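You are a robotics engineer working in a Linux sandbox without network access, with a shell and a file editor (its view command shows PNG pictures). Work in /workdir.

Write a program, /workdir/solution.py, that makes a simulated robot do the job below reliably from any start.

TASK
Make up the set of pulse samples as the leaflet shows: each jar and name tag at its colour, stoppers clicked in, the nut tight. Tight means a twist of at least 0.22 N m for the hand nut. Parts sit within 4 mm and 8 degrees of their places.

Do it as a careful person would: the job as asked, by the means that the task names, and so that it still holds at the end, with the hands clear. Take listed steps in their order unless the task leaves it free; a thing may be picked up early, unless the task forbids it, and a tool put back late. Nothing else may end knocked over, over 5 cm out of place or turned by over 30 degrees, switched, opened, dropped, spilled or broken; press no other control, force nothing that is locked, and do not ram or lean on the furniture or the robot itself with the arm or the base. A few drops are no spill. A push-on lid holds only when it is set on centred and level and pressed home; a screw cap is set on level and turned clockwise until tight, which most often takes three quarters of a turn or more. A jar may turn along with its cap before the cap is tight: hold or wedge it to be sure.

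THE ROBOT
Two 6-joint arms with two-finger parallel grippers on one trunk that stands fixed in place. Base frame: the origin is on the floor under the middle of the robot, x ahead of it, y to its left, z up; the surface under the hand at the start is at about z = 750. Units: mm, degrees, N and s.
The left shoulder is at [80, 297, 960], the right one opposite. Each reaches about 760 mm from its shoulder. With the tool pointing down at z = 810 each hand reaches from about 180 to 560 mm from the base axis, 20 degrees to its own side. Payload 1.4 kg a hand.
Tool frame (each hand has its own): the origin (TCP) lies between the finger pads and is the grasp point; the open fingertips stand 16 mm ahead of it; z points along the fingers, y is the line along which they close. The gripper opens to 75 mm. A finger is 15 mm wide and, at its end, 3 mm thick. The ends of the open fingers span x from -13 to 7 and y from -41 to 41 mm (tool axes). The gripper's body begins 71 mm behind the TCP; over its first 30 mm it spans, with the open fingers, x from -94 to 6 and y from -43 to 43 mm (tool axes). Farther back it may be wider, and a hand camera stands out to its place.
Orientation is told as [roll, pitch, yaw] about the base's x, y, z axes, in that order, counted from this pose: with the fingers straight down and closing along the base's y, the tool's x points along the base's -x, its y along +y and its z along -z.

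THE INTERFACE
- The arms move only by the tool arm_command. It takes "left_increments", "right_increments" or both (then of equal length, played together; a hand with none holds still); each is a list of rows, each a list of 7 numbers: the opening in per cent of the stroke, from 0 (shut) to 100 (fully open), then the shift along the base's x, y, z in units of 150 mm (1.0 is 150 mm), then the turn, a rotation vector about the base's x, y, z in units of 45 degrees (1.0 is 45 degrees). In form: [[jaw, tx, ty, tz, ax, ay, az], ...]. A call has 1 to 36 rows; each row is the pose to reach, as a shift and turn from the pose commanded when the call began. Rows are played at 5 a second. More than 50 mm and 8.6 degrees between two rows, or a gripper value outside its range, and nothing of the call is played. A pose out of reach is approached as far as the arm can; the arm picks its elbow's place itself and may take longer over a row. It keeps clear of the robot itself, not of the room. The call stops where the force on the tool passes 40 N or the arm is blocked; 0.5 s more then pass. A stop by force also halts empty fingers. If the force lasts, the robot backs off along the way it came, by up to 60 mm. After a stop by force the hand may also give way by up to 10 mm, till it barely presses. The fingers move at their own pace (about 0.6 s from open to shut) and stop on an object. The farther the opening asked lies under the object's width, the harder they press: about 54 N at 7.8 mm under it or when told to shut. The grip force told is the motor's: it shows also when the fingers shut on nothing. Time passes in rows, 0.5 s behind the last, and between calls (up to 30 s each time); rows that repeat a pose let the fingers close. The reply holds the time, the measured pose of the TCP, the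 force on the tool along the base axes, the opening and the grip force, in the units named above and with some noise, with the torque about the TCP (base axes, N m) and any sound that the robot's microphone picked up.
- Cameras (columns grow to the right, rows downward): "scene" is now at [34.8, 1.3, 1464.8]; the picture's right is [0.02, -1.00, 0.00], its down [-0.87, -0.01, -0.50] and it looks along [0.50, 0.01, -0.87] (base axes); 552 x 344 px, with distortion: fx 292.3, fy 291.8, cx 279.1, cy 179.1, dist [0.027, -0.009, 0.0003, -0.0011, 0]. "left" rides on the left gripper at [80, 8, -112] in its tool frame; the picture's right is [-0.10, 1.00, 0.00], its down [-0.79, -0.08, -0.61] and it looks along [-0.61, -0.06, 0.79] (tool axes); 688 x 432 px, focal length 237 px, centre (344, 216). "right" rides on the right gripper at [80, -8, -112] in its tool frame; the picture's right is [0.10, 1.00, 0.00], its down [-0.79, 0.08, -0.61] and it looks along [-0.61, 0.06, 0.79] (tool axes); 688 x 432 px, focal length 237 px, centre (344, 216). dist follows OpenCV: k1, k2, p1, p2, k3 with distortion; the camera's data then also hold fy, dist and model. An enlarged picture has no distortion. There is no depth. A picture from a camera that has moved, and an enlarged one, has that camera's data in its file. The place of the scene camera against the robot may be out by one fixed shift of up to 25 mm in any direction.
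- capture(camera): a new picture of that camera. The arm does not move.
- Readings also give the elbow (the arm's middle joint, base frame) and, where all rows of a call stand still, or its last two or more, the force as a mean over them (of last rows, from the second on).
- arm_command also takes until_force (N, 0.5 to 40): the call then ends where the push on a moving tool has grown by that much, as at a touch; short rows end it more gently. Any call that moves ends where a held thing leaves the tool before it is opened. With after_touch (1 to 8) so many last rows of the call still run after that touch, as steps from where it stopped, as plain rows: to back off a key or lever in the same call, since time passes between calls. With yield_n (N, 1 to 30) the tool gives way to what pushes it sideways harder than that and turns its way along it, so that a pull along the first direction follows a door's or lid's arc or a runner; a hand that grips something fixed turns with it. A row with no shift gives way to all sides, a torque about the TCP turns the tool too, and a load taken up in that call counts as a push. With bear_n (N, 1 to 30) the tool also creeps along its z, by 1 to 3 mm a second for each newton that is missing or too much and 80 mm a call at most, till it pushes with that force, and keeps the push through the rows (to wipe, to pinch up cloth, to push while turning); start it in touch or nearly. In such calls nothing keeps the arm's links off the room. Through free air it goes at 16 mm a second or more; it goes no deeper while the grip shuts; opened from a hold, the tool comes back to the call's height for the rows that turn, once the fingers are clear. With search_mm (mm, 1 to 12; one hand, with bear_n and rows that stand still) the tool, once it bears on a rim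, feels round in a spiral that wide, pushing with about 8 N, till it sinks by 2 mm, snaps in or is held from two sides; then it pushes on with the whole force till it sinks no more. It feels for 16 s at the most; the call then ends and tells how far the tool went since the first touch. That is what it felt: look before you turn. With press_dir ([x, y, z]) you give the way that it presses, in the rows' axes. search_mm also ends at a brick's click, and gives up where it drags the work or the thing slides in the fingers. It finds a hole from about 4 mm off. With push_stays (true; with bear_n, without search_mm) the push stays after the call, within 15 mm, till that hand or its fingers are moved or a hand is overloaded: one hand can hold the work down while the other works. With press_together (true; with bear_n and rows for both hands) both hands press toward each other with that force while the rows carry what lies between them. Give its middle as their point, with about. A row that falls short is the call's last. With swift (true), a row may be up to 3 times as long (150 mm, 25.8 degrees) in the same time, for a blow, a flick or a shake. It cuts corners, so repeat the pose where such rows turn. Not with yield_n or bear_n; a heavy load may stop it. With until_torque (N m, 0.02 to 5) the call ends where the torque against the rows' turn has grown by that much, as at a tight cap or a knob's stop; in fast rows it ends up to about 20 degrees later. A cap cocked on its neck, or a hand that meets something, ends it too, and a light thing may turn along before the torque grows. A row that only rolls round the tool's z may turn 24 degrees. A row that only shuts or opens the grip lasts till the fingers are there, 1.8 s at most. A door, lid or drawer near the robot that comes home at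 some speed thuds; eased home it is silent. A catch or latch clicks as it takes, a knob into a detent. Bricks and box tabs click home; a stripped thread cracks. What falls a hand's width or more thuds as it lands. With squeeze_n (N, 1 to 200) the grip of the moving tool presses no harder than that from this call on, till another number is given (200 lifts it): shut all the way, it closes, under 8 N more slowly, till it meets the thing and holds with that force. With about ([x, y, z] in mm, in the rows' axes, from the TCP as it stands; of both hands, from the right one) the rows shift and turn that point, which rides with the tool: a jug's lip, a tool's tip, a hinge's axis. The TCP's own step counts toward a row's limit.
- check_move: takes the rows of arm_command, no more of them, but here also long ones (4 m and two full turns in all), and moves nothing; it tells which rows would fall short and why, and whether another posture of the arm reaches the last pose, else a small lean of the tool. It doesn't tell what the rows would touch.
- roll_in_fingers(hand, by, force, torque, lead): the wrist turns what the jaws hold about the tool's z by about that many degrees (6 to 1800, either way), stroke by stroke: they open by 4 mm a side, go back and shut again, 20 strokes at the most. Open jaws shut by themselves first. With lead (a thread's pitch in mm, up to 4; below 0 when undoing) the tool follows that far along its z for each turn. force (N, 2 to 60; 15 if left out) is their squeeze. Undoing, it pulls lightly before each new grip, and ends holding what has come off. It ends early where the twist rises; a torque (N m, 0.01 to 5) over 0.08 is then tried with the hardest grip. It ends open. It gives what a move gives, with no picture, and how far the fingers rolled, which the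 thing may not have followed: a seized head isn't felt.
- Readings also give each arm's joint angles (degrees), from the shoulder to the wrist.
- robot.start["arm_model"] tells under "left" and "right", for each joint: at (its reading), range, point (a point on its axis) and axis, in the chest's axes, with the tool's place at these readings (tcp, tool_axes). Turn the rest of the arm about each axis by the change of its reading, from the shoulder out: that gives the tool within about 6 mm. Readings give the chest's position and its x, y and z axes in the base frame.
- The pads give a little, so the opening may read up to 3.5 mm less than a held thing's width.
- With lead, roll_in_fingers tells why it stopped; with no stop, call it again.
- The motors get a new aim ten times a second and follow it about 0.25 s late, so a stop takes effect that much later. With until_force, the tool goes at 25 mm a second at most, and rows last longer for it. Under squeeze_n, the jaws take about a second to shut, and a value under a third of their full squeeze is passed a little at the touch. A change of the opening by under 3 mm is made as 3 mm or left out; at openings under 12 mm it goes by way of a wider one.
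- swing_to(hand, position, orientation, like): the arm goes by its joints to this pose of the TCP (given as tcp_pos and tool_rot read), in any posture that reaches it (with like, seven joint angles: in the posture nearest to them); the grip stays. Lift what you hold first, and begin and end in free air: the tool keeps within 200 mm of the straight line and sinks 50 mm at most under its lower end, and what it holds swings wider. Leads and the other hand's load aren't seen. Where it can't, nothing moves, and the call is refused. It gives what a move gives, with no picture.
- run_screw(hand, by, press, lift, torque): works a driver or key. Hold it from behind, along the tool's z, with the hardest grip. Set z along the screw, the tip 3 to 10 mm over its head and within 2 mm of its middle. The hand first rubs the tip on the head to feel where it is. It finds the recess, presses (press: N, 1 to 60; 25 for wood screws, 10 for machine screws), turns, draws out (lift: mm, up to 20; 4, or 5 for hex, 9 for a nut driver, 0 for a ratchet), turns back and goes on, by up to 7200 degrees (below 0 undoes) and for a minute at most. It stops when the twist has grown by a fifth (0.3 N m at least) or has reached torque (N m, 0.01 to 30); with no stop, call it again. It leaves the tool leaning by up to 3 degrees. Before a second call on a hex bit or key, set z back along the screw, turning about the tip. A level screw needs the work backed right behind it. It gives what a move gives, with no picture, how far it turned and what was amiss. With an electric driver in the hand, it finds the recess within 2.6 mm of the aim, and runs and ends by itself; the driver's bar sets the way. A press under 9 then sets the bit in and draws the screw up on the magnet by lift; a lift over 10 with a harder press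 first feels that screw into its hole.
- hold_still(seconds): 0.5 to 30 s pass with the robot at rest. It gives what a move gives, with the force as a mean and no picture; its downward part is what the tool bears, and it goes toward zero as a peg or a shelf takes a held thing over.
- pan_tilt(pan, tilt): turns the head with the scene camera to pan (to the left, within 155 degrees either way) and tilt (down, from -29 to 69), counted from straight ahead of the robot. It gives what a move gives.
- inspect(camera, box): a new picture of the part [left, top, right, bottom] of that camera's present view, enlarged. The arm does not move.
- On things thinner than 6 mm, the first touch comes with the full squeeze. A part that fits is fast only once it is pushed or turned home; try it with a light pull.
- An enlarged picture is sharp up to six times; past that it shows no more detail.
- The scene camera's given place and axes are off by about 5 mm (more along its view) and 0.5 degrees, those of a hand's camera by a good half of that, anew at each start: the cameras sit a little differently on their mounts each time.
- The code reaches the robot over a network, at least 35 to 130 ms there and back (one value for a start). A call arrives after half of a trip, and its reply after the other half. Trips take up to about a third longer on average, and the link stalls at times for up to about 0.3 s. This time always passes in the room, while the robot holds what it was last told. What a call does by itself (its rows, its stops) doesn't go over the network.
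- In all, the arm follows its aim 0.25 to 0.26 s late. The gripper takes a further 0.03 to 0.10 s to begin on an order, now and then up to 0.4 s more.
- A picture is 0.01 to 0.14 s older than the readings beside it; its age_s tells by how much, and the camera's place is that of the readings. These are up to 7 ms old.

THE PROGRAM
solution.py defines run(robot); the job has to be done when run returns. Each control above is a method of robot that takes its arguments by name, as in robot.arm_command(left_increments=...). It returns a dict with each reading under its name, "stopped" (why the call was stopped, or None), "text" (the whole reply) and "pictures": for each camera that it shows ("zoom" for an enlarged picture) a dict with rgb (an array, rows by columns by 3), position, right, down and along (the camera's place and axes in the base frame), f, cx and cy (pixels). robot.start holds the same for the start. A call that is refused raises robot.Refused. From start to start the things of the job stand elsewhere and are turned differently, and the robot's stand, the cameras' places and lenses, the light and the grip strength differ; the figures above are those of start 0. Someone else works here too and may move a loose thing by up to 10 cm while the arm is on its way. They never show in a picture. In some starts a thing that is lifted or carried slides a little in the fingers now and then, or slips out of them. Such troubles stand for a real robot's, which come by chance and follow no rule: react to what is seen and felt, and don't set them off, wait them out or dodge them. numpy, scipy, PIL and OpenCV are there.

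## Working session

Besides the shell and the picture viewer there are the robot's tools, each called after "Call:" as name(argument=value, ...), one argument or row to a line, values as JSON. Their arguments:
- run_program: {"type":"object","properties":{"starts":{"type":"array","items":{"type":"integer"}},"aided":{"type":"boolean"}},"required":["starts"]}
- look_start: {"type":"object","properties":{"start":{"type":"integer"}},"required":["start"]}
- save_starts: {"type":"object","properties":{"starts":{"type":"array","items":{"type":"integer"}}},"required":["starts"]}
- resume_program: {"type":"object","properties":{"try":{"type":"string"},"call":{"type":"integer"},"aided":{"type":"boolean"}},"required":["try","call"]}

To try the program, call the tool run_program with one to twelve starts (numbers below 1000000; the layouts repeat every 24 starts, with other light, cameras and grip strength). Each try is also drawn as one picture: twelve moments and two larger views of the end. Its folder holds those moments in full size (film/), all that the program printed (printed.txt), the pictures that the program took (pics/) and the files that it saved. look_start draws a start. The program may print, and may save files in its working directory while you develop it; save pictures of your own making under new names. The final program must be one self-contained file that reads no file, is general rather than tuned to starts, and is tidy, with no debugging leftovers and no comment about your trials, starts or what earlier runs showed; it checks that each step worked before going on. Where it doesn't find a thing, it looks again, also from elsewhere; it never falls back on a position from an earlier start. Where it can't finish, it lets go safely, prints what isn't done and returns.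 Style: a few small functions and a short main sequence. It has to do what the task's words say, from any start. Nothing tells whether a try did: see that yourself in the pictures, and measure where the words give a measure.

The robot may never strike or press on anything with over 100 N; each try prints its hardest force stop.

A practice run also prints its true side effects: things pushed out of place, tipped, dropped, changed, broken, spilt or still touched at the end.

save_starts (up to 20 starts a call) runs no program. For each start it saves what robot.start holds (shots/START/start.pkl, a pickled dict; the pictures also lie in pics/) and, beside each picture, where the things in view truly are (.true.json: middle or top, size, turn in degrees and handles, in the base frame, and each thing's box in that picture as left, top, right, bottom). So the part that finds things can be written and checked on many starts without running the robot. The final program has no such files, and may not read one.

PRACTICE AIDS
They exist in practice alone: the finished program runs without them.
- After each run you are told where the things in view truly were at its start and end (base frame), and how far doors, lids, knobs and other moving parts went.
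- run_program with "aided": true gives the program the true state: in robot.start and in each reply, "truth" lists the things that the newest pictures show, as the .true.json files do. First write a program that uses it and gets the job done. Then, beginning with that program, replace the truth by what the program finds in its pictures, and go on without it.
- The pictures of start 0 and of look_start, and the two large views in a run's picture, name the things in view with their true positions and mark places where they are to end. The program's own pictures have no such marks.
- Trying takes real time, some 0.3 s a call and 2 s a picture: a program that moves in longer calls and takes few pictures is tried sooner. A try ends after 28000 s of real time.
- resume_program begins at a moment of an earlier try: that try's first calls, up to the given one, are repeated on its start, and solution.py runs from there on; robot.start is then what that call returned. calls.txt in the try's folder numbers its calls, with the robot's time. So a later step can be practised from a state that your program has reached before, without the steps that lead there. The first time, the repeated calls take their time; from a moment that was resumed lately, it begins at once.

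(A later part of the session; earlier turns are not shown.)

```bash
cd /workdir; cat src/a_base.py src/c_arm.py src/g_carry.py
```

```text
"""Makes up the pulse sample set: jars, stoppers, name tags, keeper bar and hand nut.

Lengths are in mm and poses are 4x4 matrices. The pose of a part is that of the middle of its foot.
Each arm is calibrated by looking at the tray, and every grasp and fit is steered by its hand camera.
"""
from contextlib import suppress

import cv2
import numpy as np
from scipy.optimize import least_squares

TABLE = 750.0
TRAY_TOP = 769.5
COLOURS = ("black", "red", "green", "yellow", "white", "orange")
POCKET_Y = dict(zip(COLOURS, (182.0, 116.0, 50.0, -50.0, -116.0, -182.0)))
SLOT_X, SLOT_FLOOR, POCKET_FLOOR, BAR_TOP = -46.0, -12.0, -12.0, 64.0
RGB = dict(black=(52, 53, 55), red=(150, 50, 46), green=(62, 128, 62), yellow=(185, 152, 32),
           white=(195, 195, 190), orange=(190, 95, 35), wood=(165, 130, 72), flank=(100, 80, 38),
           mat=(85, 103, 91), slot=(55, 38, 15), brown=(92, 66, 56), finger=(35, 35, 35))
PAD = 10.0  # the spot of the pads that is laid on a part lies this far ahead of the TCP
RELAY_COST = 10.0  # what setting a part down on its way costs in a plan
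TIGHT, PITCH = 0.22, 1.25  # N m; mm a turn
DOWN = np.diag([-1.0, 1.0, -1.0, 1.0])
DEG = np.pi / 180


def DEBUG(*a):
    print(*a)


class Trouble(Exception):
    """A step that did not work."""


# ---------------------------------------------------------------- geometry

def pose(shift=(0, 0, 0), turn=(0, 0, 0)):
    """The pose with this shift and rotation vector."""
    result = np.eye(4)
    result[:3, :3] = cv2.Rodrigues(np.array(turn, float))[0]
    result[:3, 3] = shift
    return result


def at(x=0.0, y=0.0, z=0.0, yaw=0.0):
    return pose((x, y, z), (0, 0, yaw))


def rotvec(matrix):
    r = matrix[:3, :3]
    axis = np.array([r[2, 1] - r[1, 2], r[0, 2] - r[2, 0], r[1, 0] - r[0, 1]]) / 2
    sine = np.linalg.norm(axis)
    return axis * np.arctan2(sine, (np.trace(r) - 1) / 2) / max(sine, 1e-12)


def yaw_of(matrix):
    return np.arctan2(matrix[1, 0], matrix[0, 0])


def inverse(matrix):
    return np.linalg.inv(matrix)


def apply(matrix, points):
    return np.asarray(points, float) @ matrix[:3, :3].T + matrix[:3, 3]


def gap(start, goal):
    """The shift and rotation vector that lead from one pose to another, in the outer frame."""
    return np.r_[goal[:3, 3] - start[:3, 3], rotvec(goal[:3, :3] @ start[:3, :3].T)]


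def moved(start, step):
    result = pose(start[:3, 3] + step[:3], step[3:])
    result[:3, :3] = result[:3, :3] @ start[:3, :3]
    return result


def raised(matrix, height):
    return at(z=height) @ matrix


def withdrawn(tool, height):
    """A tool pose raised within the plane of its fingers, so that they keep clear of what lies between them."""
    way = np.array([0, 0, 1]) - tool[2, 1] * tool[:3, 1]
    return pose(way * height / way[2]) @ tool


def frame(axes, origin):
    """The pose whose axes come nearest to these three rounded ones."""
    u, _, v = np.linalg.svd(np.transpose(axes))
    result = pose(origin)
    result[:3, :3] = u @ v
    return result


def from_angles(position, angles):
    roll, pitch, yaw = np.radians(angles)
    return at(*position, yaw) @ pose(turn=(0, pitch, 0)) @ pose(turn=(roll, 0, 0)) @ DOWN


def to_angles(matrix):
    r = matrix @ DOWN
    return np.degrees([np.arctan2(r[2, 1], r[2, 2]), -np.arcsin(r[2, 0]), yaw_of(r)])


def pointing(position, heading, tilt):
    """A tool pose whose fingers point down, tilted forward along the heading."""
    return at(*position, heading) @ pose(turn=(0, -tilt, 0)) @ DOWN


def solid(where, half_x, half_y, radius, top):
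    """An obstacle: an upright block with round corners that reaches up to top over a pose."""
    return [*where[:2, 3], yaw_of(where), half_x, half_y, radius, where[2, 3] + top]


def distances(solids, points):
    """The distance of each point (rows) from each obstacle (columns); below zero inside it."""
    x, y, yaw, half_x, half_y, radius, top = np.transpose(solids)
    dx, dy = points[:, :1] - x, points[:, 1:2] - y
    beside = np.hypot(np.maximum(np.abs(dx * np.cos(yaw) + dy * np.sin(yaw)) - half_x, 0),
                      np.maximum(np.abs(dy * np.cos(yaw) - dx * np.sin(yaw)) - half_y, 0)) - radius
    return np.maximum(beside, points[:, 2:] - top)


# ---------------------------------------------------------------- an arm

class Arm:
    """One arm: its chain of joints, the errors of that chain, and moves that allow for the joints' friction."""

    JOINTS = [0, 1, 3, 4, 5, 6]
    # How far off each may be: base shift and turn, joint zeros, tool shift and turn, and the joints' play.
    DOUBT = np.r_[25, 25, 10, np.radians([0.6, 1.2, 0.1, 3, 1, 1, 3, 3, 3]), 1, 1, 1,
                  np.radians([0.3, 0.3, 0.3] + [0.04] * 6)]
    PLAY = np.radians([0.14, 0.04, 0.03, 0.06, 0.07, 0.09])
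    SAG = np.radians([0, 0.37, 0, 0.72, 0, 0])  # how far each link droops when it is held out level
    STIFFNESS = np.array([80, 80, 80, 10, 10, 10]) * 1e3  # N mm / rad
    WRIST = np.array([0, 0, 0, 1, 1, 1])

    def __init__(self, robot, name):
        self.robot, self.name, self.side = robot, name, 1 if name == "left" else -1
        model = robot.start["arm_model"][name]
        chest = frame(robot.start["chest axes"], robot.start["chest position"])
        self.zero = np.radians(model["at"])[self.JOINTS]
        self.limits = np.radians(np.add(model["range"], [3, -3]))[self.JOINTS]
        self.points = apply(chest, model["point"])[self.JOINTS]
        axes = np.array(model["axis"])[self.JOINTS] @ chest[:3, :3].T
        self.axes = axes / np.linalg.norm(axes, axis=1)[:, None]
        self.home = chest @ frame(model["tool_axes"], model["tcp"])
        self.read_mount = inverse(self.home) @ camera_pose(robot.start["pictures"][name])
        self.mount = self.read_mount
        self.errors, self.sightings = np.zeros(len(self.DOUBT)), []
        self.friction = np.radians([[0.45, 1.2, 1.0, 0.75, 0.65, 0.65], [0.45, 1.5, 1.2, 0.7, 0.65, 0.65]])
        self.way, self.jaw, self.parked, self.balance = np.zeros(6), 100.0, False, 0.0
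        self.part, self.held = None, np.eye(4)  # the part in the hand, and its pose in the tool's frame
        self.heard, self.failures = "", []  # the sounds of this carry; the tool's poses at which a step has failed
        self.note(robot.start)
        self.aim = self.joints

    def chain(self, joints):
        """The pose that the robot reads at these joint angles, and its Jacobian."""
        link, axes, points = np.eye(4), [], []
        for axis, point, angle in zip(self.axes, self.points, joints - self.zero):
            axes.append(link[:3, :3] @ axis)
            points.append(apply(link, point))
            step = pose(turn=axis * angle)
            step[:3, 3] = point - step[:3, :3] @ point
            link = link @ step
        link = link @ self.home
        return link, np.r_[np.cross(axes, link[:3, 3] - np.array(points)).T, np.transpose(axes)]

    def corrections(self, errors, way):
        shoulder = pose(self.points[0])
        return (shoulder @ pose(errors[:3], errors[3:6]) @ inverse(shoulder),
                errors[6:12] - (self.PLAY + errors[18:]) * way, pose(errors[12:15], errors[15:18]))

    def sag(self, joints):
        return self.SAG * np.sin(np.cumsum(joints) - joints[0])

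    def tool(self, joints=None, way=None, errors=None):
        """Where the tool truly is, as far as the calibration knows."""
        joints = self.joints if joints is None else joints
        base, zeros, flange = self.corrections(self.errors if errors is None else errors,
                                               self.way if way is None else way)
        return base @ self.chain(joints + zeros + self.sag(joints))[0] @ flange

    def solve(self, goal, joints=None):
        """The joint readings that bring the tool truly to a pose, and how far they fall short (mm)."""
        base, zeros, flange = self.corrections(self.errors, self.way)
        if joints is None:
            joints = np.r_[-self.side * self.heading(goal[:3, 3]), np.radians([45, 65, 55, 90, 0])]
        goal, weight = inverse(base) @ goal @ inverse(flange), np.repeat([1, 200], 3)
        for _ in range(25):
            now, jacobian = self.chain(joints + zeros + self.sag(joints))
            error, jacobian = gap(now, goal) * weight, jacobian * weight[:, None]
            if np.abs(error).max() < 0.005:
                break
            step = np.linalg.solve(jacobian.T @ jacobian + 4 * np.eye(6), jacobian.T @ error)
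            joints = np.clip(joints + step / max(1, np.abs(step).max() / 0.5), *self.limits.T)
        return joints, np.abs(error).max()

    def nearest(self, goal):
        """This pose, drawn toward the shoulder as far as it takes to bring it well within reach."""
        for _ in range(12):
            joints, short = self.solve(goal)
            if short < 0.1 and joints[2] > 22 * DEG:
                break
            heading = self.heading(goal[:3, 3])
            goal = at(-8 * np.cos(heading), -8 * np.sin(heading)) @ goal
        return goal

    def heading(self, point):
        return np.arctan2(point[1] - self.points[0, 1], point[0] - self.points[0, 0])

    def note(self, reply):
        """Takes in the readings of a reply."""
        joints = np.radians(reply[self.name + "_joint angles"])[self.JOINTS]
        read, jacobian = self.chain(joints)
        self.joints = joints + np.linalg.pinv(jacobian[:3]) @ (reply[self.name + "_tcp_pos"] - read[:3, 3])
        self.width = reply[self.name + "_width"]
        self.heard += str(reply.get("heard") or "")

    def play(self, commands, jaws=None, **options):
        """Plays commanded joint angles, one row each, and returns the last reply."""
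        rows, last = [], self.aim
        for joints, jaw in zip(commands, jaws or [self.jaw] * len(commands)):
            step = gap(self.chain(last)[0], self.chain(joints)[0])
            count = int(max(np.linalg.norm(step[:3]) / 44, np.linalg.norm(step[3:]) / (8.2 * DEG))) + 1
            rows += [(last + (joints - last) * (k + 1) / count, jaw) for k in range(count)]
            last = joints
        self.parked = False
        for first in range(0, len(rows), 36):
            start, units = self.chain(self.aim)[0], np.repeat([150, 45 * DEG], 3)
            steps = [[float(jaw), *(gap(start, self.chain(joints)[0]) / units).tolist()]
                     for joints, jaw in rows[first:first + 36]]
            reply = self.robot.arm_command(**{self.name + "_increments": steps}, **options)
            self.note(reply)
            self.aim, self.jaw = rows[first:first + 36][-1]
            if reply["stopped"] or "out of reach" in reply["text"]:
                self.swing(self.tool(), self.joints)
                if "until_torque" not in options:
                    raise Trouble(f"a move of the {self.name} arm fell short: {reply['stopped'] or 'out of reach'}")
                break
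        return reply

    def shifts(self, joints):
        """How the turn of each joint shifts the part in the hand, or else the tool."""
        tool, jacobian = self.chain(joints)
        return jacobian[:3] + np.cross(jacobian[3:].T, tool[:3, :3] @ self.held[:3, 3]).T

    def bearing(self, joints, push=0.0):
        """The command at which the arm rests at these joint angles, carries its load and pushes down (N)."""
        load = self.part.weight if self.part else 0.0
        return (joints + (self.friction[0] - self.friction[1]) / 2 * (1 - self.WRIST)
                + self.shifts(joints)[2] * (load - push) / self.STIFFNESS)

    def follow(self, path, hold=4, free=True, **options):
        """Leads the joints along a path, each commanded ahead by what its friction will take."""
        commands, last, push = [], self.joints, np.zeros(6)
        for joints in path:
            push = np.clip(push + (joints - last) / (0.08 * DEG), -1, 1)
            self.way = np.clip(self.way + (joints - last) / self.PLAY, -1, 1)
            commands.append(self.bearing(joints) + push * self.friction.mean(0))
            last = joints
        before = self.joints
        reply = self.play(commands + commands[-1:] * hold, **options)
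        if free and hold >= 3 and not reply["stopped"]:
            short = np.clip((last - self.joints) * push, -0.6 * DEG, 0.6 * DEG) * (np.abs(last - before) > 0.4 * DEG)
            self.friction = np.maximum(self.friction + 0.2 * short * [push == 1, push == -1], 0.1 * DEG)
        return reply

    def route(self, goals, pace):
        """Joint angles along straight lines through the goals, easing in and out of each."""
        path, start, joints = [], self.tool(), self.joints
        for goal in goals:
            step = gap(start, goal)
            turn = np.abs(self.solve(goal, joints)[0] - joints).max()
            count = int(max(np.linalg.norm(step[:3]), 5 * max(turn, np.linalg.norm(step[3:])) / DEG) / pace) + 1
            for share in np.arange(1, count + 1) / count:
                eased = 0.5 * share + 0.25 * (1 - np.cos(np.pi * share))
                joints, short = self.solve(moved(start, step * eased), joints)
                path.append(joints)
            path += [joints] * (2 if goal is not goals[-1] else 0)
            if short > 8:
                raise Trouble(f"the {self.name} arm cannot reach {goal[:3, 3].round()}")
            start = goal
        return path

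    def move(self, *goals, pace=25.0, **options):
        """Takes the tool through these poses, by about pace mm a row."""
        return self.follow(self.route(goals, pace), **options)

    def rock(self, command, strength=2.0, rows=18):
        """Rocks the wrist round a command, less and less, which frees it of its friction."""
        wave = np.sign(np.sin((np.arange(rows)[:, None] + [0, 0, 0, 0.5, 1.5, 0.5]) * np.pi / 2))
        size = np.linspace(strength, 0.5, rows)[:, None] * self.friction.mean(0) * self.WRIST
        self.way = self.way * (1 - self.WRIST)
        self.play([*(command + wave * size), command])

    def dip(self, joints):
        """The turn of the shoulder that lowers the tool by a millimetre, and the shift that this gives."""
        shift = self.shifts(joints)[:, 1]
        return np.eye(6)[1] / -shift[2], shift / -shift[2]

    def sink(self, depth):
        """Lowers the tool by the shoulder alone, which keeps it on a known path."""
        turn = self.dip(self.joints)[0]
        command = self.bearing(self.joints + turn * depth) + np.sign(turn) * self.friction.mean(0)
        step = (command - self.aim) * (1 - self.WRIST)
        self.play([self.aim + step * min(k / 7, 1) for k in range(2, 11)])

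    def over(self, goal):
        """How far the held part, or else the tool, is over a pose."""
        return (self.tool() @ self.held)[2, 3] - goal[2, 3]

    def miss(self, goal):
        """The shift (x, y) and turn by which the shoulder alone would miss a pose with the held part or the tool."""
        error = gap(self.tool() @ self.held, goal)
        return np.r_[(error[:3] + self.dip(self.joints)[1] * error[2])[:2], error[5]]
< truncated lines 320-349 >
...      return self.play([self.bearing(self.joints, force * share) for share in (0.25, 0.5, 0.75, 1, 1, 1, 1, 0.5, 0.1)])

    def open_to(self, width, **options):
        """Sets the fingers to an opening (mm) while the arm stays where it is."""
        return self.play([self.bearing(self.joints)] * 4, [np.clip(width / 0.75, 0, 100)] * 4, **options)

    def swing(self, goal, like=None):
        """A quick move through free air, after which the commanded pose is known again."""
        joints = self.solve(goal, like)[0]
        command = self.chain(joints)[0]
        self.note(self.robot.swing_to(hand=self.name, position=command[:3, 3].tolist(),
                                      orientation=to_angles(command).tolist(),
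                                      like=np.insert(joints / DEG, 2, 0).tolist()))
        self.aim, self.parked = joints, False

    def park(self):
        """Takes the hand up and out to its side, clear of the work and of the scene camera's view."""
        if not self.parked:
            here = self.tool()
            if here[2, 3] < 910:
                self.move(self.nearest(raised(here, 920 - here[2, 3])), hold=0)
            self.swing(pointing((60, 500 * self.side, 990), 85 * DEG * self.side, 0))
            self.parked = True

    def look(self, point=None, zoom=1.0):
        """A picture from the hand camera, enlarged around a point if one is given."""
        if point is None:
            picture = self.robot.capture(camera=self.name)["pictures"][self.name]
            self.balance = balance_of(picture)
        else:
            picture = enlarge(self.robot, self.name, apply(inverse(self.tool() @ self.mount), point), zoom)
        read, jacobian = self.chain(self.joints)
        self.joints = self.joints + np.linalg.solve(jacobian, gap(read, camera_pose(picture) @ inverse(self.read_mount)))
        return View(picture, self.tool() @ self.mount, self.balance, self.tool(), self.width)

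    def find_fingers(self):
        """Learns where the camera sits from its picture of the open fingers; True if they were clear."""
        view = self.look(apply(self.tool(), (0, 0, -10)), 2.6)
        bare = View(view.lens, self.read_mount)
        guess = np.eye(4)
        for reaches in ((26, 18, 12), (8, 5, 3, 3)):
            guess, share, _ = fit(bare, finger_outline(), guess, (6, 6, 6, 0.2, 0.2, 0.2), reaches)
        if share > 0.6:
            self.mount = inverse(guess) @ self.read_mount
        return share > 0.6

    def learn(self, camera):
        """Fits the arm's errors anew, with one more true pose of its camera."""
        self.sightings.append((self.joints, self.way, camera))

        def misfit(errors):
            gaps = [gap(self.tool(joints, way, errors) @ self.mount, seen) for joints, way, seen in self.sightings]
            return np.r_[(gaps / np.repeat([0.7, 0.17 * DEG], 3)).ravel(), errors / self.DOUBT]

        self.errors = least_squares(misfit, self.errors, x_scale=self.DOUBT, max_nfev=8).x


def calibrate(arm, tray):
    """Looks at the tray from a range of postures and learns the arm's errors from it."""
    # The tool's place before the tray's middle (x, y to the arm's side, z), its heading, tilt and lean.
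    stands = ((-110, 140, 170, 0, 0, 0), (-60, 200, 135, -35, 5, 12), (-110, 30, 130, 0, 20, -15),
              (-20, 40, 150, -35, 25, 0), (-150, 190, 120, 10, -8, -12), (-10, 170, 125, -50, 12, -10),
              (-70, -20, 125, 20, 22, 12), (-70, 120, 115, 25, 10, 0))
    fingers, arm.sightings = False, []
    for x, y, z, heading, tilt, lean in stands:
        place = apply(tray, (x, y * arm.side, z))
        goal = pointing(place, heading * DEG * arm.side, tilt * DEG) @ pose(turn=(lean * DEG * arm.side, 0, 0))
        if arm.solve(goal)[1] > 0.1:
            continue
        if not fingers:
            arm.swing(goal)
            arm.open_to(75)
            fingers = arm.find_fingers()
            arm.jaw = 0
        arm.move(goal, hold=5)
        view = arm.look()
        guess = swivel(view, TRAY, tray, 9 if not arm.sightings else 3)
        seen, share, count = fit(view, TRAY, guess, (30, 30, 30, 6, 6, 6), (8, 6, 4, 3, 2, 2))
        if share > 0.55 and count > 200:
            arm.learn(tray @ inverse(seen) @ view.camera)
    arm.park()
    if not fingers or len(arm.sightings) < 4:
        raise Trouble(f"the {arm.name} hand camera cannot make out its fingers and the tray")


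# ---------------------------------------------------------------- carrying

def travel(bench, arm, goal, opening=0.0):
    """Takes the tool up, across and down to a pose, no higher than the things under its way call for."""
    for other in bench.arms:
        if other is not arm:
            other.park()
    if arm.parked:
        arm.swing(arm.nearest(raised(goal, 950 - goal[2, 3])))
    points, solids, start = gripper_points(max(opening, arm.width))[::2], bench.solids(), arm.tool()
    if arm.part:
        points, solids = np.r_[points, apply(arm.held, arm.part.underside())], bench.solids(arm.part)
    step, level = gap(start, goal) * [1, 1, 0, 1, 1, 1], min(start[2, 3], goal[2, 3])
    for share in np.linspace(0, 1, int(np.linalg.norm(step[:2]) / 15 + np.linalg.norm(step[3:]) / 0.15) + 2):
        spots = apply(moved(start, share * step), points)
        tops = np.where(distances(solids, spots * [1, 1, 0]) < 14, solids[:, -1], TABLE)
        level = max(level, start[2, 3] + (np.where(tops > 900, TABLE, tops).max(1) - spots[:, 2]).max() + 26)
    ways = [arm.nearest(raised(end, level - end[2, 3])) for end in (start, goal) if level > end[2, 3] + 2]
    arm.jaw = arm.jaw if arm.part else min(opening / 0.75, 100)
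    arm.move(*ways, goal)


def close_up(bench, arm, point, zoom, *subjects):
    """An enlarged picture from a hand camera, which knows what may stand before these parts."""
    view = arm.look(point, zoom)
    view.mind(bench.solids(*subjects), point)
    return view


def sight(bench, arm, part, where, reach, otherwise=None):
    """Where the hand camera sees a standing part, within reach of where it is thought to be."""
    view = close_up(bench, arm, apply(where, (0, 0, part.height / 2)), part.zoom, part)
    seen, share = part.spot(view, where, reach)
    if share < part.plain and otherwise is None:
        raise Trouble(f"the {part.name} is not where it was")
    return seen if share >= part.plain else otherwise


def check_hold(arm, view):
    """Measures the held part's pose in the tool's frame anew, allowing for a slide between the fingers."""
    part, guess, pads = arm.part, view.tool @ arm.held, view.tool @ at(z=PAD)
    yaw, seen, share = 0.01 if part.round else 3, guess, 0.0
    if part.steady:
        seen, share = part.locate(view, guess, (0.5, 0.5, 0.5, 0.4, 0.1, yaw), guess[None], held=True)
        ray = (guess[:3, 3] - view.eye) / np.linalg.norm(guess[:3, 3] - view.eye)
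        seen[:3, 3] -= ray * (ray @ gap(guess, seen)[:3])
    if share < 0.7:
        poses = around(pads, span(12, 2), (0,), span(12, 2), [(0, turn * DEG, 0) for turn in span(15, 3)])
        slid, more = part.locate(view, guess, (3, 1, 3, 1, 3, yaw), poses @ inverse(pads) @ guess, held=True)
        if more > share + 0.1:
            seen, share = slid, more
    if share < 0.45 or arm.width < part.width - 6:
        raise Trouble(f"the {part.name} is not in the hand")
    arm.held = inverse(view.tool) @ seen


def take_hold(bench, arm, part, grip, start):
    """Lowers the open fingers round a part and shuts them; returns where the part was seen."""
    over = part.height + 12 - apply(grip, (6, 0, 16))[2]
    travel(bench, arm, withdrawn(start @ grip, over), part.width + 2 * part.play)
    start = part.pose = sight(bench, arm, part, start, 12)
    for _ in range(3):
        if np.linalg.norm(gap(arm.tool(), withdrawn(start @ grip, over))[:2]) > 3:
            arm.move(withdrawn(start @ grip, over - 4), pace=10, hold=2)
        arm.move(withdrawn(start @ grip, 1.5), pace=8)
        arm.trim(start @ grip, 2)
        arm.descend(start @ grip, part.leeway)
        start = part.pose = sight(bench, arm, part, start, 6, start)
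        arm.descend(start @ grip, part.leeway + 0.7)
        DEBUG("   at grip", gap(start @ grip, arm.tool())[:3])
        if np.linalg.norm(gap(start @ grip, arm.tool())[:2]) < 5 and arm.over(start @ grip) < part.leeway + 2:
            shut(arm, part)
            return start
        arm.move(withdrawn(arm.tool(), over - arm.over(start @ grip)), pace=8, hold=2)
    raise Trouble(f"the fingers do not get down round the {part.name}")


def shut(arm, part):
    arm.open_to(0)
    if not -5 < arm.width - part.width < 3.5:
        raise Trouble(f"the fingers have not got the {part.name} (opening {arm.width} mm)")


def pick(bench, arm, part, grip, start):
    """Takes hold of a part and lifts it clear."""
    start = take_hold(bench, arm, part, grip, start)
    arm.part, arm.held = part, inverse(arm.tool()) @ start
    arm.held[1, 3] -= apply(arm.held, apply(grip, (0, 0, PAD)))[1]
    arm.move(raised(arm.tool(), 22), pace=7, hold=0)
    if part is bench.bar:
        before = arm.held
        check_hold(arm, arm.look())
        if np.linalg.norm(gap(before, arm.held)[3:]) > 3.5 * DEG:
            raise Trouble("the bar tips in the fingers")


def take_aim(bench, arm, goal):
    """Looks at the held part and at its place in one picture, and returns where that place is seen."""
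    part = arm.part
    jar = bench.jars[bench.stoppers.index(part)] if part in bench.stoppers else None
    middle = apply(arm.tool() @ arm.held, np.array([0, 0, -5]) - np.array(part.stand_off) / 2)
    view = close_up(bench, arm, middle, part.aim_zoom, part, jar)
    check_hold(arm, view)
    if not bench.on_tray(goal):
        return goal
    tray, _, count = fit(view, TRAY, bench.tray, (3, 3, 1, 0.15, 0.15, 0.5), (12, 8, 5, 3, 2))
    DEBUG("   tray", gap(bench.tray, tray) / np.repeat([1, DEG], 3), count)
    if count < 40:
        raise Trouble("the tray is not where it was")
    goal = tray @ inverse(bench.tray) @ goal
    if jar:
        guess = raised(goal, -53)
        seen, share = jar.locate(view, guess, (2, 2, 0.02, 0.1, 0.1, 0.01), around(guess, span(2, 1), span(2, 1)))
        if share > 0.45:
            goal = at(*gap(guess, seen)[:3]) @ goal
    return goal


def hover(arm, mouth):
    """The tool's pose from which the shoulder alone takes the held part down to a pose."""
    joints = arm.solve(mouth @ inverse(arm.held))[0]
    return arm.tool(joints - 8 * arm.dip(joints)[0])


def enter(arm, mouth):
    """Lines the held part up with the mouth of its place and lowers it in, rocking it on the rim; True if it went in."""
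    arm.trim(mouth, 0.6, angle=3 if arm.part.round else 0.5)
    depth = max(3, arm.part.entry / 6)
    arm.sink(arm.over(mouth) + 2 * depth)
    DEBUG('   sunk', gap(mouth, arm.tool() @ arm.held)[:3], arm.miss(mouth)[:2])
    command = arm.aim + (arm.bearing(arm.joints, 2) - arm.bearing(arm.joints)) * arm.WRIST
    heights = [np.inf] * 3
    while -depth < arm.over(mouth) < max(heights[-3:]) - 1 and len(heights) < 9:
        heights.append(arm.over(mouth))
        arm.rock(command, 3.5, 24)
        DEBUG('   rocked', gap(mouth, arm.tool() @ arm.held)[:3], arm.miss(mouth)[:2])
        command = command + arm.nudge(arm.miss(mouth)) + arm.dip(arm.joints)[0]
    return arm.over(mouth) < -depth


def seat(arm, goal, within):
    """Lowers the held part onto its seat, rocking it where it sticks; True if it got there."""
    for depth in (3, 6, 9):
        path = arm.route([raised(goal, -depth) @ inverse(arm.held)], 4)
        arm.follow(path, free=False)
        DEBUG('   lowered', gap(goal, arm.tool() @ arm.held)[:3])
        if arm.over(goal) > within:
            arm.rock(np.where(arm.WRIST, arm.bearing(path[-1]), arm.aim), 2.5, 14)
            DEBUG('   rocked', gap(goal, arm.tool() @ arm.held)[:3])
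        if arm.over(goal) < within:
            return True
    return False


def click(arm):
    """Presses the held stopper harder and harder; True once it is heard to snap in."""
    for force in (14, 20, 26, 32):
        if "snap" not in arm.heard:
            arm.press(force)
            DEBUG('   pressed', force, arm.heard, arm.tool()[:3, 3])
    return "snap" in arm.heard


def let_go(arm, part):
    """Opens the fingers round a part and lifts them clear of it."""
    arm.part, arm.held = None, np.eye(4)
    arm.open_to(part.width + 2 * part.play)
    arm.move(arm.nearest(withdrawn(arm.tool(), part.height + 12 - part.waist)), pace=9, hold=2)


def put(bench, arm, goal):
    """Carries the held part to a pose and works it into its seat there; returns where that seat is seen."""
    part = arm.part
    entry, stand_off = (part.entry, part.stand_off) if part in bench.tags or bench.on_tray(goal) else (0, (0, 0, 0))
    travel(bench, arm, hover(arm, raised(goal, entry) @ at(*stand_off)))
    for ahead, aside in ((0, 0), (0, 0), (-1.5, 0), (1.5, 0), (-3, 0), (0, 2), (0, -2)):
        aim = take_aim(bench, arm, goal)
        mouth = at(*apply(at(yaw=arm.heading(aim[:3, 3])), (ahead - part.creep, aside, entry))) @ aim
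        error = gap(arm.tool(), hover(arm, mouth))
        DEBUG('   hover error', error[:3], error[3:] / DEG)
        if np.linalg.norm(error[:3]) > 6 or np.linalg.norm(error[3:5]) > 2.5 * DEG:
            arm.move(hover(arm, mouth), pace=8)
        seated = (not entry or enter(arm, mouth)) and seat(arm, aim, part.slack)
        if seated and (not (isinstance(part, Stopper) and entry) or click(arm)) or "snap" in arm.heard:
            return aim
        arm.move(raised(arm.tool(), 4 - arm.over(mouth)), hover(arm, raised(aim, entry) @ at(*stand_off)), pace=6)
    raise Trouble(f"the {part.name} does not go in")


def carry(bench, part, arm, grip, start, goal):
    """Takes a part to a pose and checks that it stands there; where that fails, the part is put back."""
    DEBUG(part.name, arm.name, 'tilt', round(np.degrees(np.arccos(-grip[2, 2]))), start[:3, 3], '->', goal[:3, 3])
    arm.heard = ""
    try:
        pick(bench, arm, part, grip, start)
        part.pose = put(bench, arm, goal)
    except (Trouble, bench.robot.Refused) as trouble:
        DEBUG("FAILED", trouble)
        arm.failures.append((goal if arm.part else start) @ grip)
        if arm.part and arm.width > part.width - 6 and "snap" not in arm.heard:
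            put(bench, arm, part.pose)
        raise
    finally:
        part.done = "snap" in arm.heard
        let_go(arm, part)
    if isinstance(part, FallenJar) and goal[2, 2] < 0.5:
        part, upright = part.jar, part.pose @ part.lie
        part.fallen, part.pose = None, at(*upright[:3, 3], arm.heading(upright[:3, 3]))
    if not part.done:
        part.pose = seen = sight(bench, arm, part, part.pose, 4 if bench.on_tray(goal) else 10)
        DEBUG("   rests", gap(bench.tray @ part.home if bench.on_tray(goal) else goal, seen)[:3])
        part.done = np.linalg.norm(gap(bench.tray @ part.home, seen)[:3]) < 7
```

```bash
cd /workdir; sed -n 185,225p src/c_arm.py; cat src/d_scene.py src/e_bench.py
```

```text
        self.play([self.aim + step * min(k / 7, 1) for k in range(2, 11)])

    def over(self, goal):
        """How far the held part, or else the tool, is over a pose."""
        return (self.tool() @ self.held)[2, 3] - goal[2, 3]

    def miss(self, goal):
        """The shift (x, y) and turn by which the shoulder alone would miss a pose with the held part or the tool."""
        error = gap(self.tool() @ self.held, goal)
        return np.r_[(error[:3] + self.dip(self.joints)[1] * error[2])[:2], error[5]]

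    def nudge(self, miss):
        """The turns of the wrist that make up for a miss, with that of the shoulder that keeps the height."""
        shifts, (turn, slope) = self.shifts(self.joints)[:, 3:], self.dip(self.joints)
        step = np.linalg.solve(np.r_[(shifts + np.outer(slope, shifts[2]))[:2], self.chain(self.joints)[1][5:, 3:]], miss)
        return np.r_[0, 0, 0, step] + turn * (shifts[2] @ step)

    def trim(self, goal, within, angle=3.0):
        """Turns the wrist till the miss of a pose is small."""
        command = self.bearing(self.joints)
        for k in range(4):
            miss = self.miss(goal)
            DEBUG(f'      trim {k} {miss[:2]} {self.over(goal):.1f} {miss[2]/DEG:.2f}')
            if np.linalg.norm(miss[:2]) < within and abs(miss[2]) < angle * DEG:
                break
            command = command + self.nudge(miss) * self.WRIST * (0.8 if k else 1)
            self.rock(command)

    def descend(self, goal, within):
        """Sinks to the height of a pose, asking for more each time that friction leaves it short."""
        extra = 0.0
        for _ in range(3):
            if self.over(goal) > within:
                self.sink(self.over(goal) + extra)
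                extra += 0.7 * self.over(goal)
                DEBUG(f'      descend {self.over(goal):.1f}')

    def press(self, force):
        """Pushes straight down with a force (N) on what the hand bears on, and eases off again."""
        return self.play([self.bearing(self.joints, force * share) for share in (0.25, 0.5, 0.75, 1, 1, 1, 1, 0.5, 0.1)])

# ---------------------------------------------------------------- the scene camera

def table_grid(height, step):
    """Points of a level grid over the whole work area."""
    xs, ys = np.arange(190, 830, step), np.arange(-720, 760, step)
    return np.stack(np.broadcast_arrays(xs[:, None], ys[None], float(height)), -1)


def patches(view, mask, height):
    """The patches of a mask, laid onto a level plane; each is a list of points, the largest comes first."""
    grid = table_grid(height, 2.0)
    laid = (view.sample(view.pixels(grid), mask.astype(np.float32)) > 0.5) & view.shows(grid)
    laid = cv2.morphologyEx(laid.astype(np.uint8), cv2.MORPH_CLOSE, np.ones((3, 3)))
    rims = sorted(cv2.findContours(laid, cv2.RETR_EXTERNAL, cv2.CHAIN_APPROX_NONE)[0], key=cv2.contourArea)
    return [grid[cv2.drawContours(0 * laid, [rim], 0, 1, -1) > 0][:, :2] for rim in rims[:-4:-1] if len(rim) > 60]


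def lengthwise(patch, height):
    """The pose in the middle of a long patch, with y along it."""
    across = np.linalg.eigh(np.cov(patch.T))[1][:, 0]
    return at(*patch.mean(0), height, np.arctan2(across[1] * np.sign(across[0]), abs(across[0])))


def clearest(views, point):
    """The view that has this point nearest to its middle."""
    return min(views, key=lambda view: np.abs(2 * view.pixels(point) / view.image.shape[1::-1] - 1).max())


def hunt(views, part, free):
    """The best place for a part on the free cells of the table's grid, and its score."""
    grid = table_grid(TABLE + part.foot + 0.7 * part.height, 4.0)
    share = np.max([view.sample(view.pixels(grid), view.face(part.colour)) * view.shows(grid) for view in views], 0)
    share = cv2.GaussianBlur(share * free, (0, 0), 2.0)
    found = [(None, 0.0)]
    for point in grid[(share > 0.2) & (share == cv2.dilate(share, np.ones((9, 9))))]:
        where, score = part.find(clearest(views, point), at(*point[:2], TABLE + part.foot), 28)
        cell = np.clip(np.round((where[:2, 3] - grid[0, 0, :2]) / 4).astype(int), 0, np.array(free.shape) - 1)
        found.append((where, score * free[tuple(cell)]))
    return max(found, key=lambda entry: entry[1])


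def table_top(view):
    """Which cells of the table's grid lie on the mat."""
    grid = table_grid(TABLE, 4.0)
    mat = np.linalg.norm(tint(view.image) - tint(shade("mat")), axis=-1) < 0.06
    hull = cv2.convexHull(((patches(view, mat, TABLE)[0] - grid[0, 0, :2])[:, ::-1] / 4).astype(np.int32))
    return cv2.erode(cv2.fillConvexPoly(np.zeros(grid.shape[:2], np.uint8), hull, 1), np.ones((5, 5))) > 0


def leaflet(view, tray):
    """The leaflet as an obstacle: a wall over the front edge of the white patch behind the tray."""
    paper = (view.face("white") > 0.3) & (view.image.mean(-1) > shade("mat").mean() + 0.15)
    for patch in patches(view, paper, TABLE):
        if len(patch) > 2000 and abs(patch[:, 1].mean() - tray[1, 3]) < 350 and patch[:, 0].mean() > tray[0, 3]:
            hull = cv2.convexHull(patch.astype(np.float32))[:, 0]
            edges = np.stack([hull, np.roll(hull, 1, 0)], 1)
            front = max(edges, key=lambda e: abs(e[0, 1] - e[1, 1]) * (e[:, 0].mean() < patch[:, 0].mean()))
            wall = lengthwise(np.linspace(*front, 3), TABLE)
            places = apply(inverse(wall), np.c_[patch, 0 * patch[:, 0]])
            sides = np.percentile(places[places[:, 0] < 25, 1], [0, 100])
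            return [solid(wall @ at(100, sides.mean()), 100, np.ptp(sides) / 2, 0, 330)]
    return []


class Head:
    """The scene camera, with the error of its given pose as far as the tray reveals it."""

    def __init__(self, robot):
        self.robot = robot
        self.shift, self.twist, self.balance = np.eye(4), np.eye(4), 0.0
        self.camera = camera_pose(robot.start["pictures"]["scene"])

    def look(self, point=None, zoom=1.0):
        if point is None:
            picture = self.robot.capture(camera="scene")["pictures"]["scene"]
            self.balance = balance_of(picture)
        else:
            picture = enlarge(self.robot, "scene", apply(inverse(self.camera), point), zoom)
        self.camera = self.shift @ camera_pose(picture) @ self.twist
        return View(picture, self.camera, self.balance)

    def find_tray(self, last):
        """The tray's pose, from the long wood-coloured patch and then from its rings and slots."""
        view = self.look()
        wood = patches(view, tint(view.image) @ np.float32([1, 0, -1]) > 0.45, TRAY_TOP)
        guesses = [lengthwise(patch, TRAY_TOP) @ at(16, -8) for patch in wood]
        for guess in guesses if last is None else [last, *guesses]:
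            view = self.look(guess[:3, 3], 2.6)
            if last is None:
                guess, spread = swivel(view, TRAY, guess, 3), (30, 30, 20, 0.4, 0.4, 5)
            else:
                guess, spread = shuffle(view, TRAY, guess), (10, 10, 0.1, 0.01, 0.01, 3)
            seen, share, _ = fit(view, TRAY, guess, spread, (6, 4, 3, 2, 2))
            if share > (0.45 if last is None else 0.25):
                return seen
        return None

    def align(self, seen):
        """Takes the tray as level and at its true height, which corrects the camera; returns its pose."""
        tray = at(*seen[:2, 3], TRAY_TOP, yaw_of(seen))
        given = inverse(self.shift) @ self.camera @ inverse(self.twist)
        self.camera = tray @ inverse(seen) @ self.camera
        self.shift = pose(self.camera[:3, 3] - given[:3, 3])
        self.twist = inverse(self.shift @ given) @ self.camera
        return tray


# ---------------------------------------------------------------- the bench

class Bench:
    """The robot and all that it knows about the things before it."""

    def __init__(self, robot):
        self.robot, self.head = robot, Head(robot)
        self.arms = [Arm(robot, "left"), Arm(robot, "right")]
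        self.jars = [Jar(f"{c} jar", c, at(0, y, POCKET_FLOOR)) for c, y in POCKET_Y.items()]
        self.stoppers = [Stopper(f"stopper of the {jar.name}", "white", raised(jar.home, 53)) for jar in self.jars]
        self.tags = [Tag(f"{c} name tag", c, at(SLOT_X, y, SLOT_FLOOR)) for c, y in POCKET_Y.items()]
        self.bar, self.nut = Bar("keeper bar", "brown", at(z=BAR_TOP - 10)), Nut("hand nut", "black", at(z=BAR_TOP + 8))
        self.parts = [*self.jars, *self.stoppers, *self.tags, self.bar, self.nut]
        self.tray, self.table, self.leaflet, self.stands = None, None, [], {}

    def solids(self, *without):
        """All obstacles but the table and these parts."""
        result = [solid(self.tray @ at(x=-13), 48, 222, 0, 0), solid(self.tray, 0, 0, 8, 54),
                  solid(self.tray, 0, 0, 4, 82), solid(at(), 182, 435, 0, 875),
                  *(solid(at(*arm.points[0]), 0, 0, 60, 200) for arm in self.arms), *self.leaflet]
        for part in self.parts:
            result += self.stands.get(part, [])
            part = part.fallen or part
            if part.pose is not None and part not in without:
                result += part.solids(part.pose)
        return np.array(result)

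    def on_tray(self, where):
        x, y, _ = apply(inverse(self.tray), where[:3, 3])
        return -61 < x < 35 and abs(y) < 222

    def free(self, margin):
        """Which cells of the table's grid have this much room round them, just over the tags' holders."""
        grid = table_grid(TRAY_TOP - 1, 4.0)
        return self.table & (distances(self.solids(), grid.reshape(-1, 3)).min(1).reshape(grid.shape[:2]) > margin)

    def survey(self):
        """Clears the scene camera's view and finds the tray and the parts."""
        for arm in self.arms:
            arm.park()
        seen = self.head.find_tray(self.tray)
        if seen is None:
            raise Trouble("the tray is not to be seen")
        before, self.tray = self.tray, self.head.align(seen) if self.tray is None else seen
        wide = self.head.look()
        if before is None:
            self.table, self.leaflet = table_top(wide), leaflet(wide, self.tray)
        views = [self.head.look(np.array([x, y, TABLE]), 2.6) for x in (320, 600) for y in (430, 0, -430)]
        for part in self.parts:
            last, part.pose, part.fallen = part.pose, self.tray @ part.home if part.done else None, None
            guess = None if part.done or last is None else self.tray @ inverse(before) @ last
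            if guess is not None and self.on_tray(guess):
                where, score = part.find(clearest(views, guess[:3, 3]), guess, 6)
                part.pose = where if score > part.clear else None
        self.search([wide], views)

    def look_around(self):
        """Looks for lost parts from other sides, with the hand cameras."""
        for arm in self.arms:
            views = []
            for x, y, heading in ((330, 480, 10), (420, 300, -10), (360, 100, -25)):
                arm.swing(pointing((x, y * arm.side, 980), heading * DEG * arm.side, -10 * DEG))
                views.append(arm.look())
            arm.park()
            self.search(views, views)

    def lost(self):
        return [part for part in self.parts if part.pose is None and not part.fallen]

    def search(self, wide_views, views):
        """Searches the whole table in these views for the parts whose place is not known."""
        for part in sorted(self.lost(), key=lambda p: (p.rank, p.colour in ("black", "white"), p.colour)):
            if part is self.bar:
                guesses = [lengthwise(patch, TABLE + part.foot) for wide in wide_views
                           for patch in patches(wide, wide.face("brown") > 0.4, TABLE + 22)]
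                found = [part.find(clearest(views, guess[:3, 3]), guess, 14) for guess in guesses]
                where, score = max([(None, 0.0), *found], key=lambda entry: entry[1])
            else:
                where, score = hunt(views, part, self.free(part.room))
            DEBUG('   search', part.name, round(score, 2), None if where is None else where[:3, 3])
            if part in self.jars and score < 0.5:
                fallen = FallenJar(part)
                fallen.pose, more = hunt(views, fallen, self.free(fallen.room))
                DEBUG('   search', fallen.name, round(more, 2), None if fallen.pose is None else (fallen.pose[:3, 3], yaw_of(fallen.pose) / DEG))
                part.fallen = fallen if more > max(score + 0.1, fallen.clear) else None
            if score > part.clear and not part.fallen:
                part.pose, self.stands[part] = where, part.stand(where)
```

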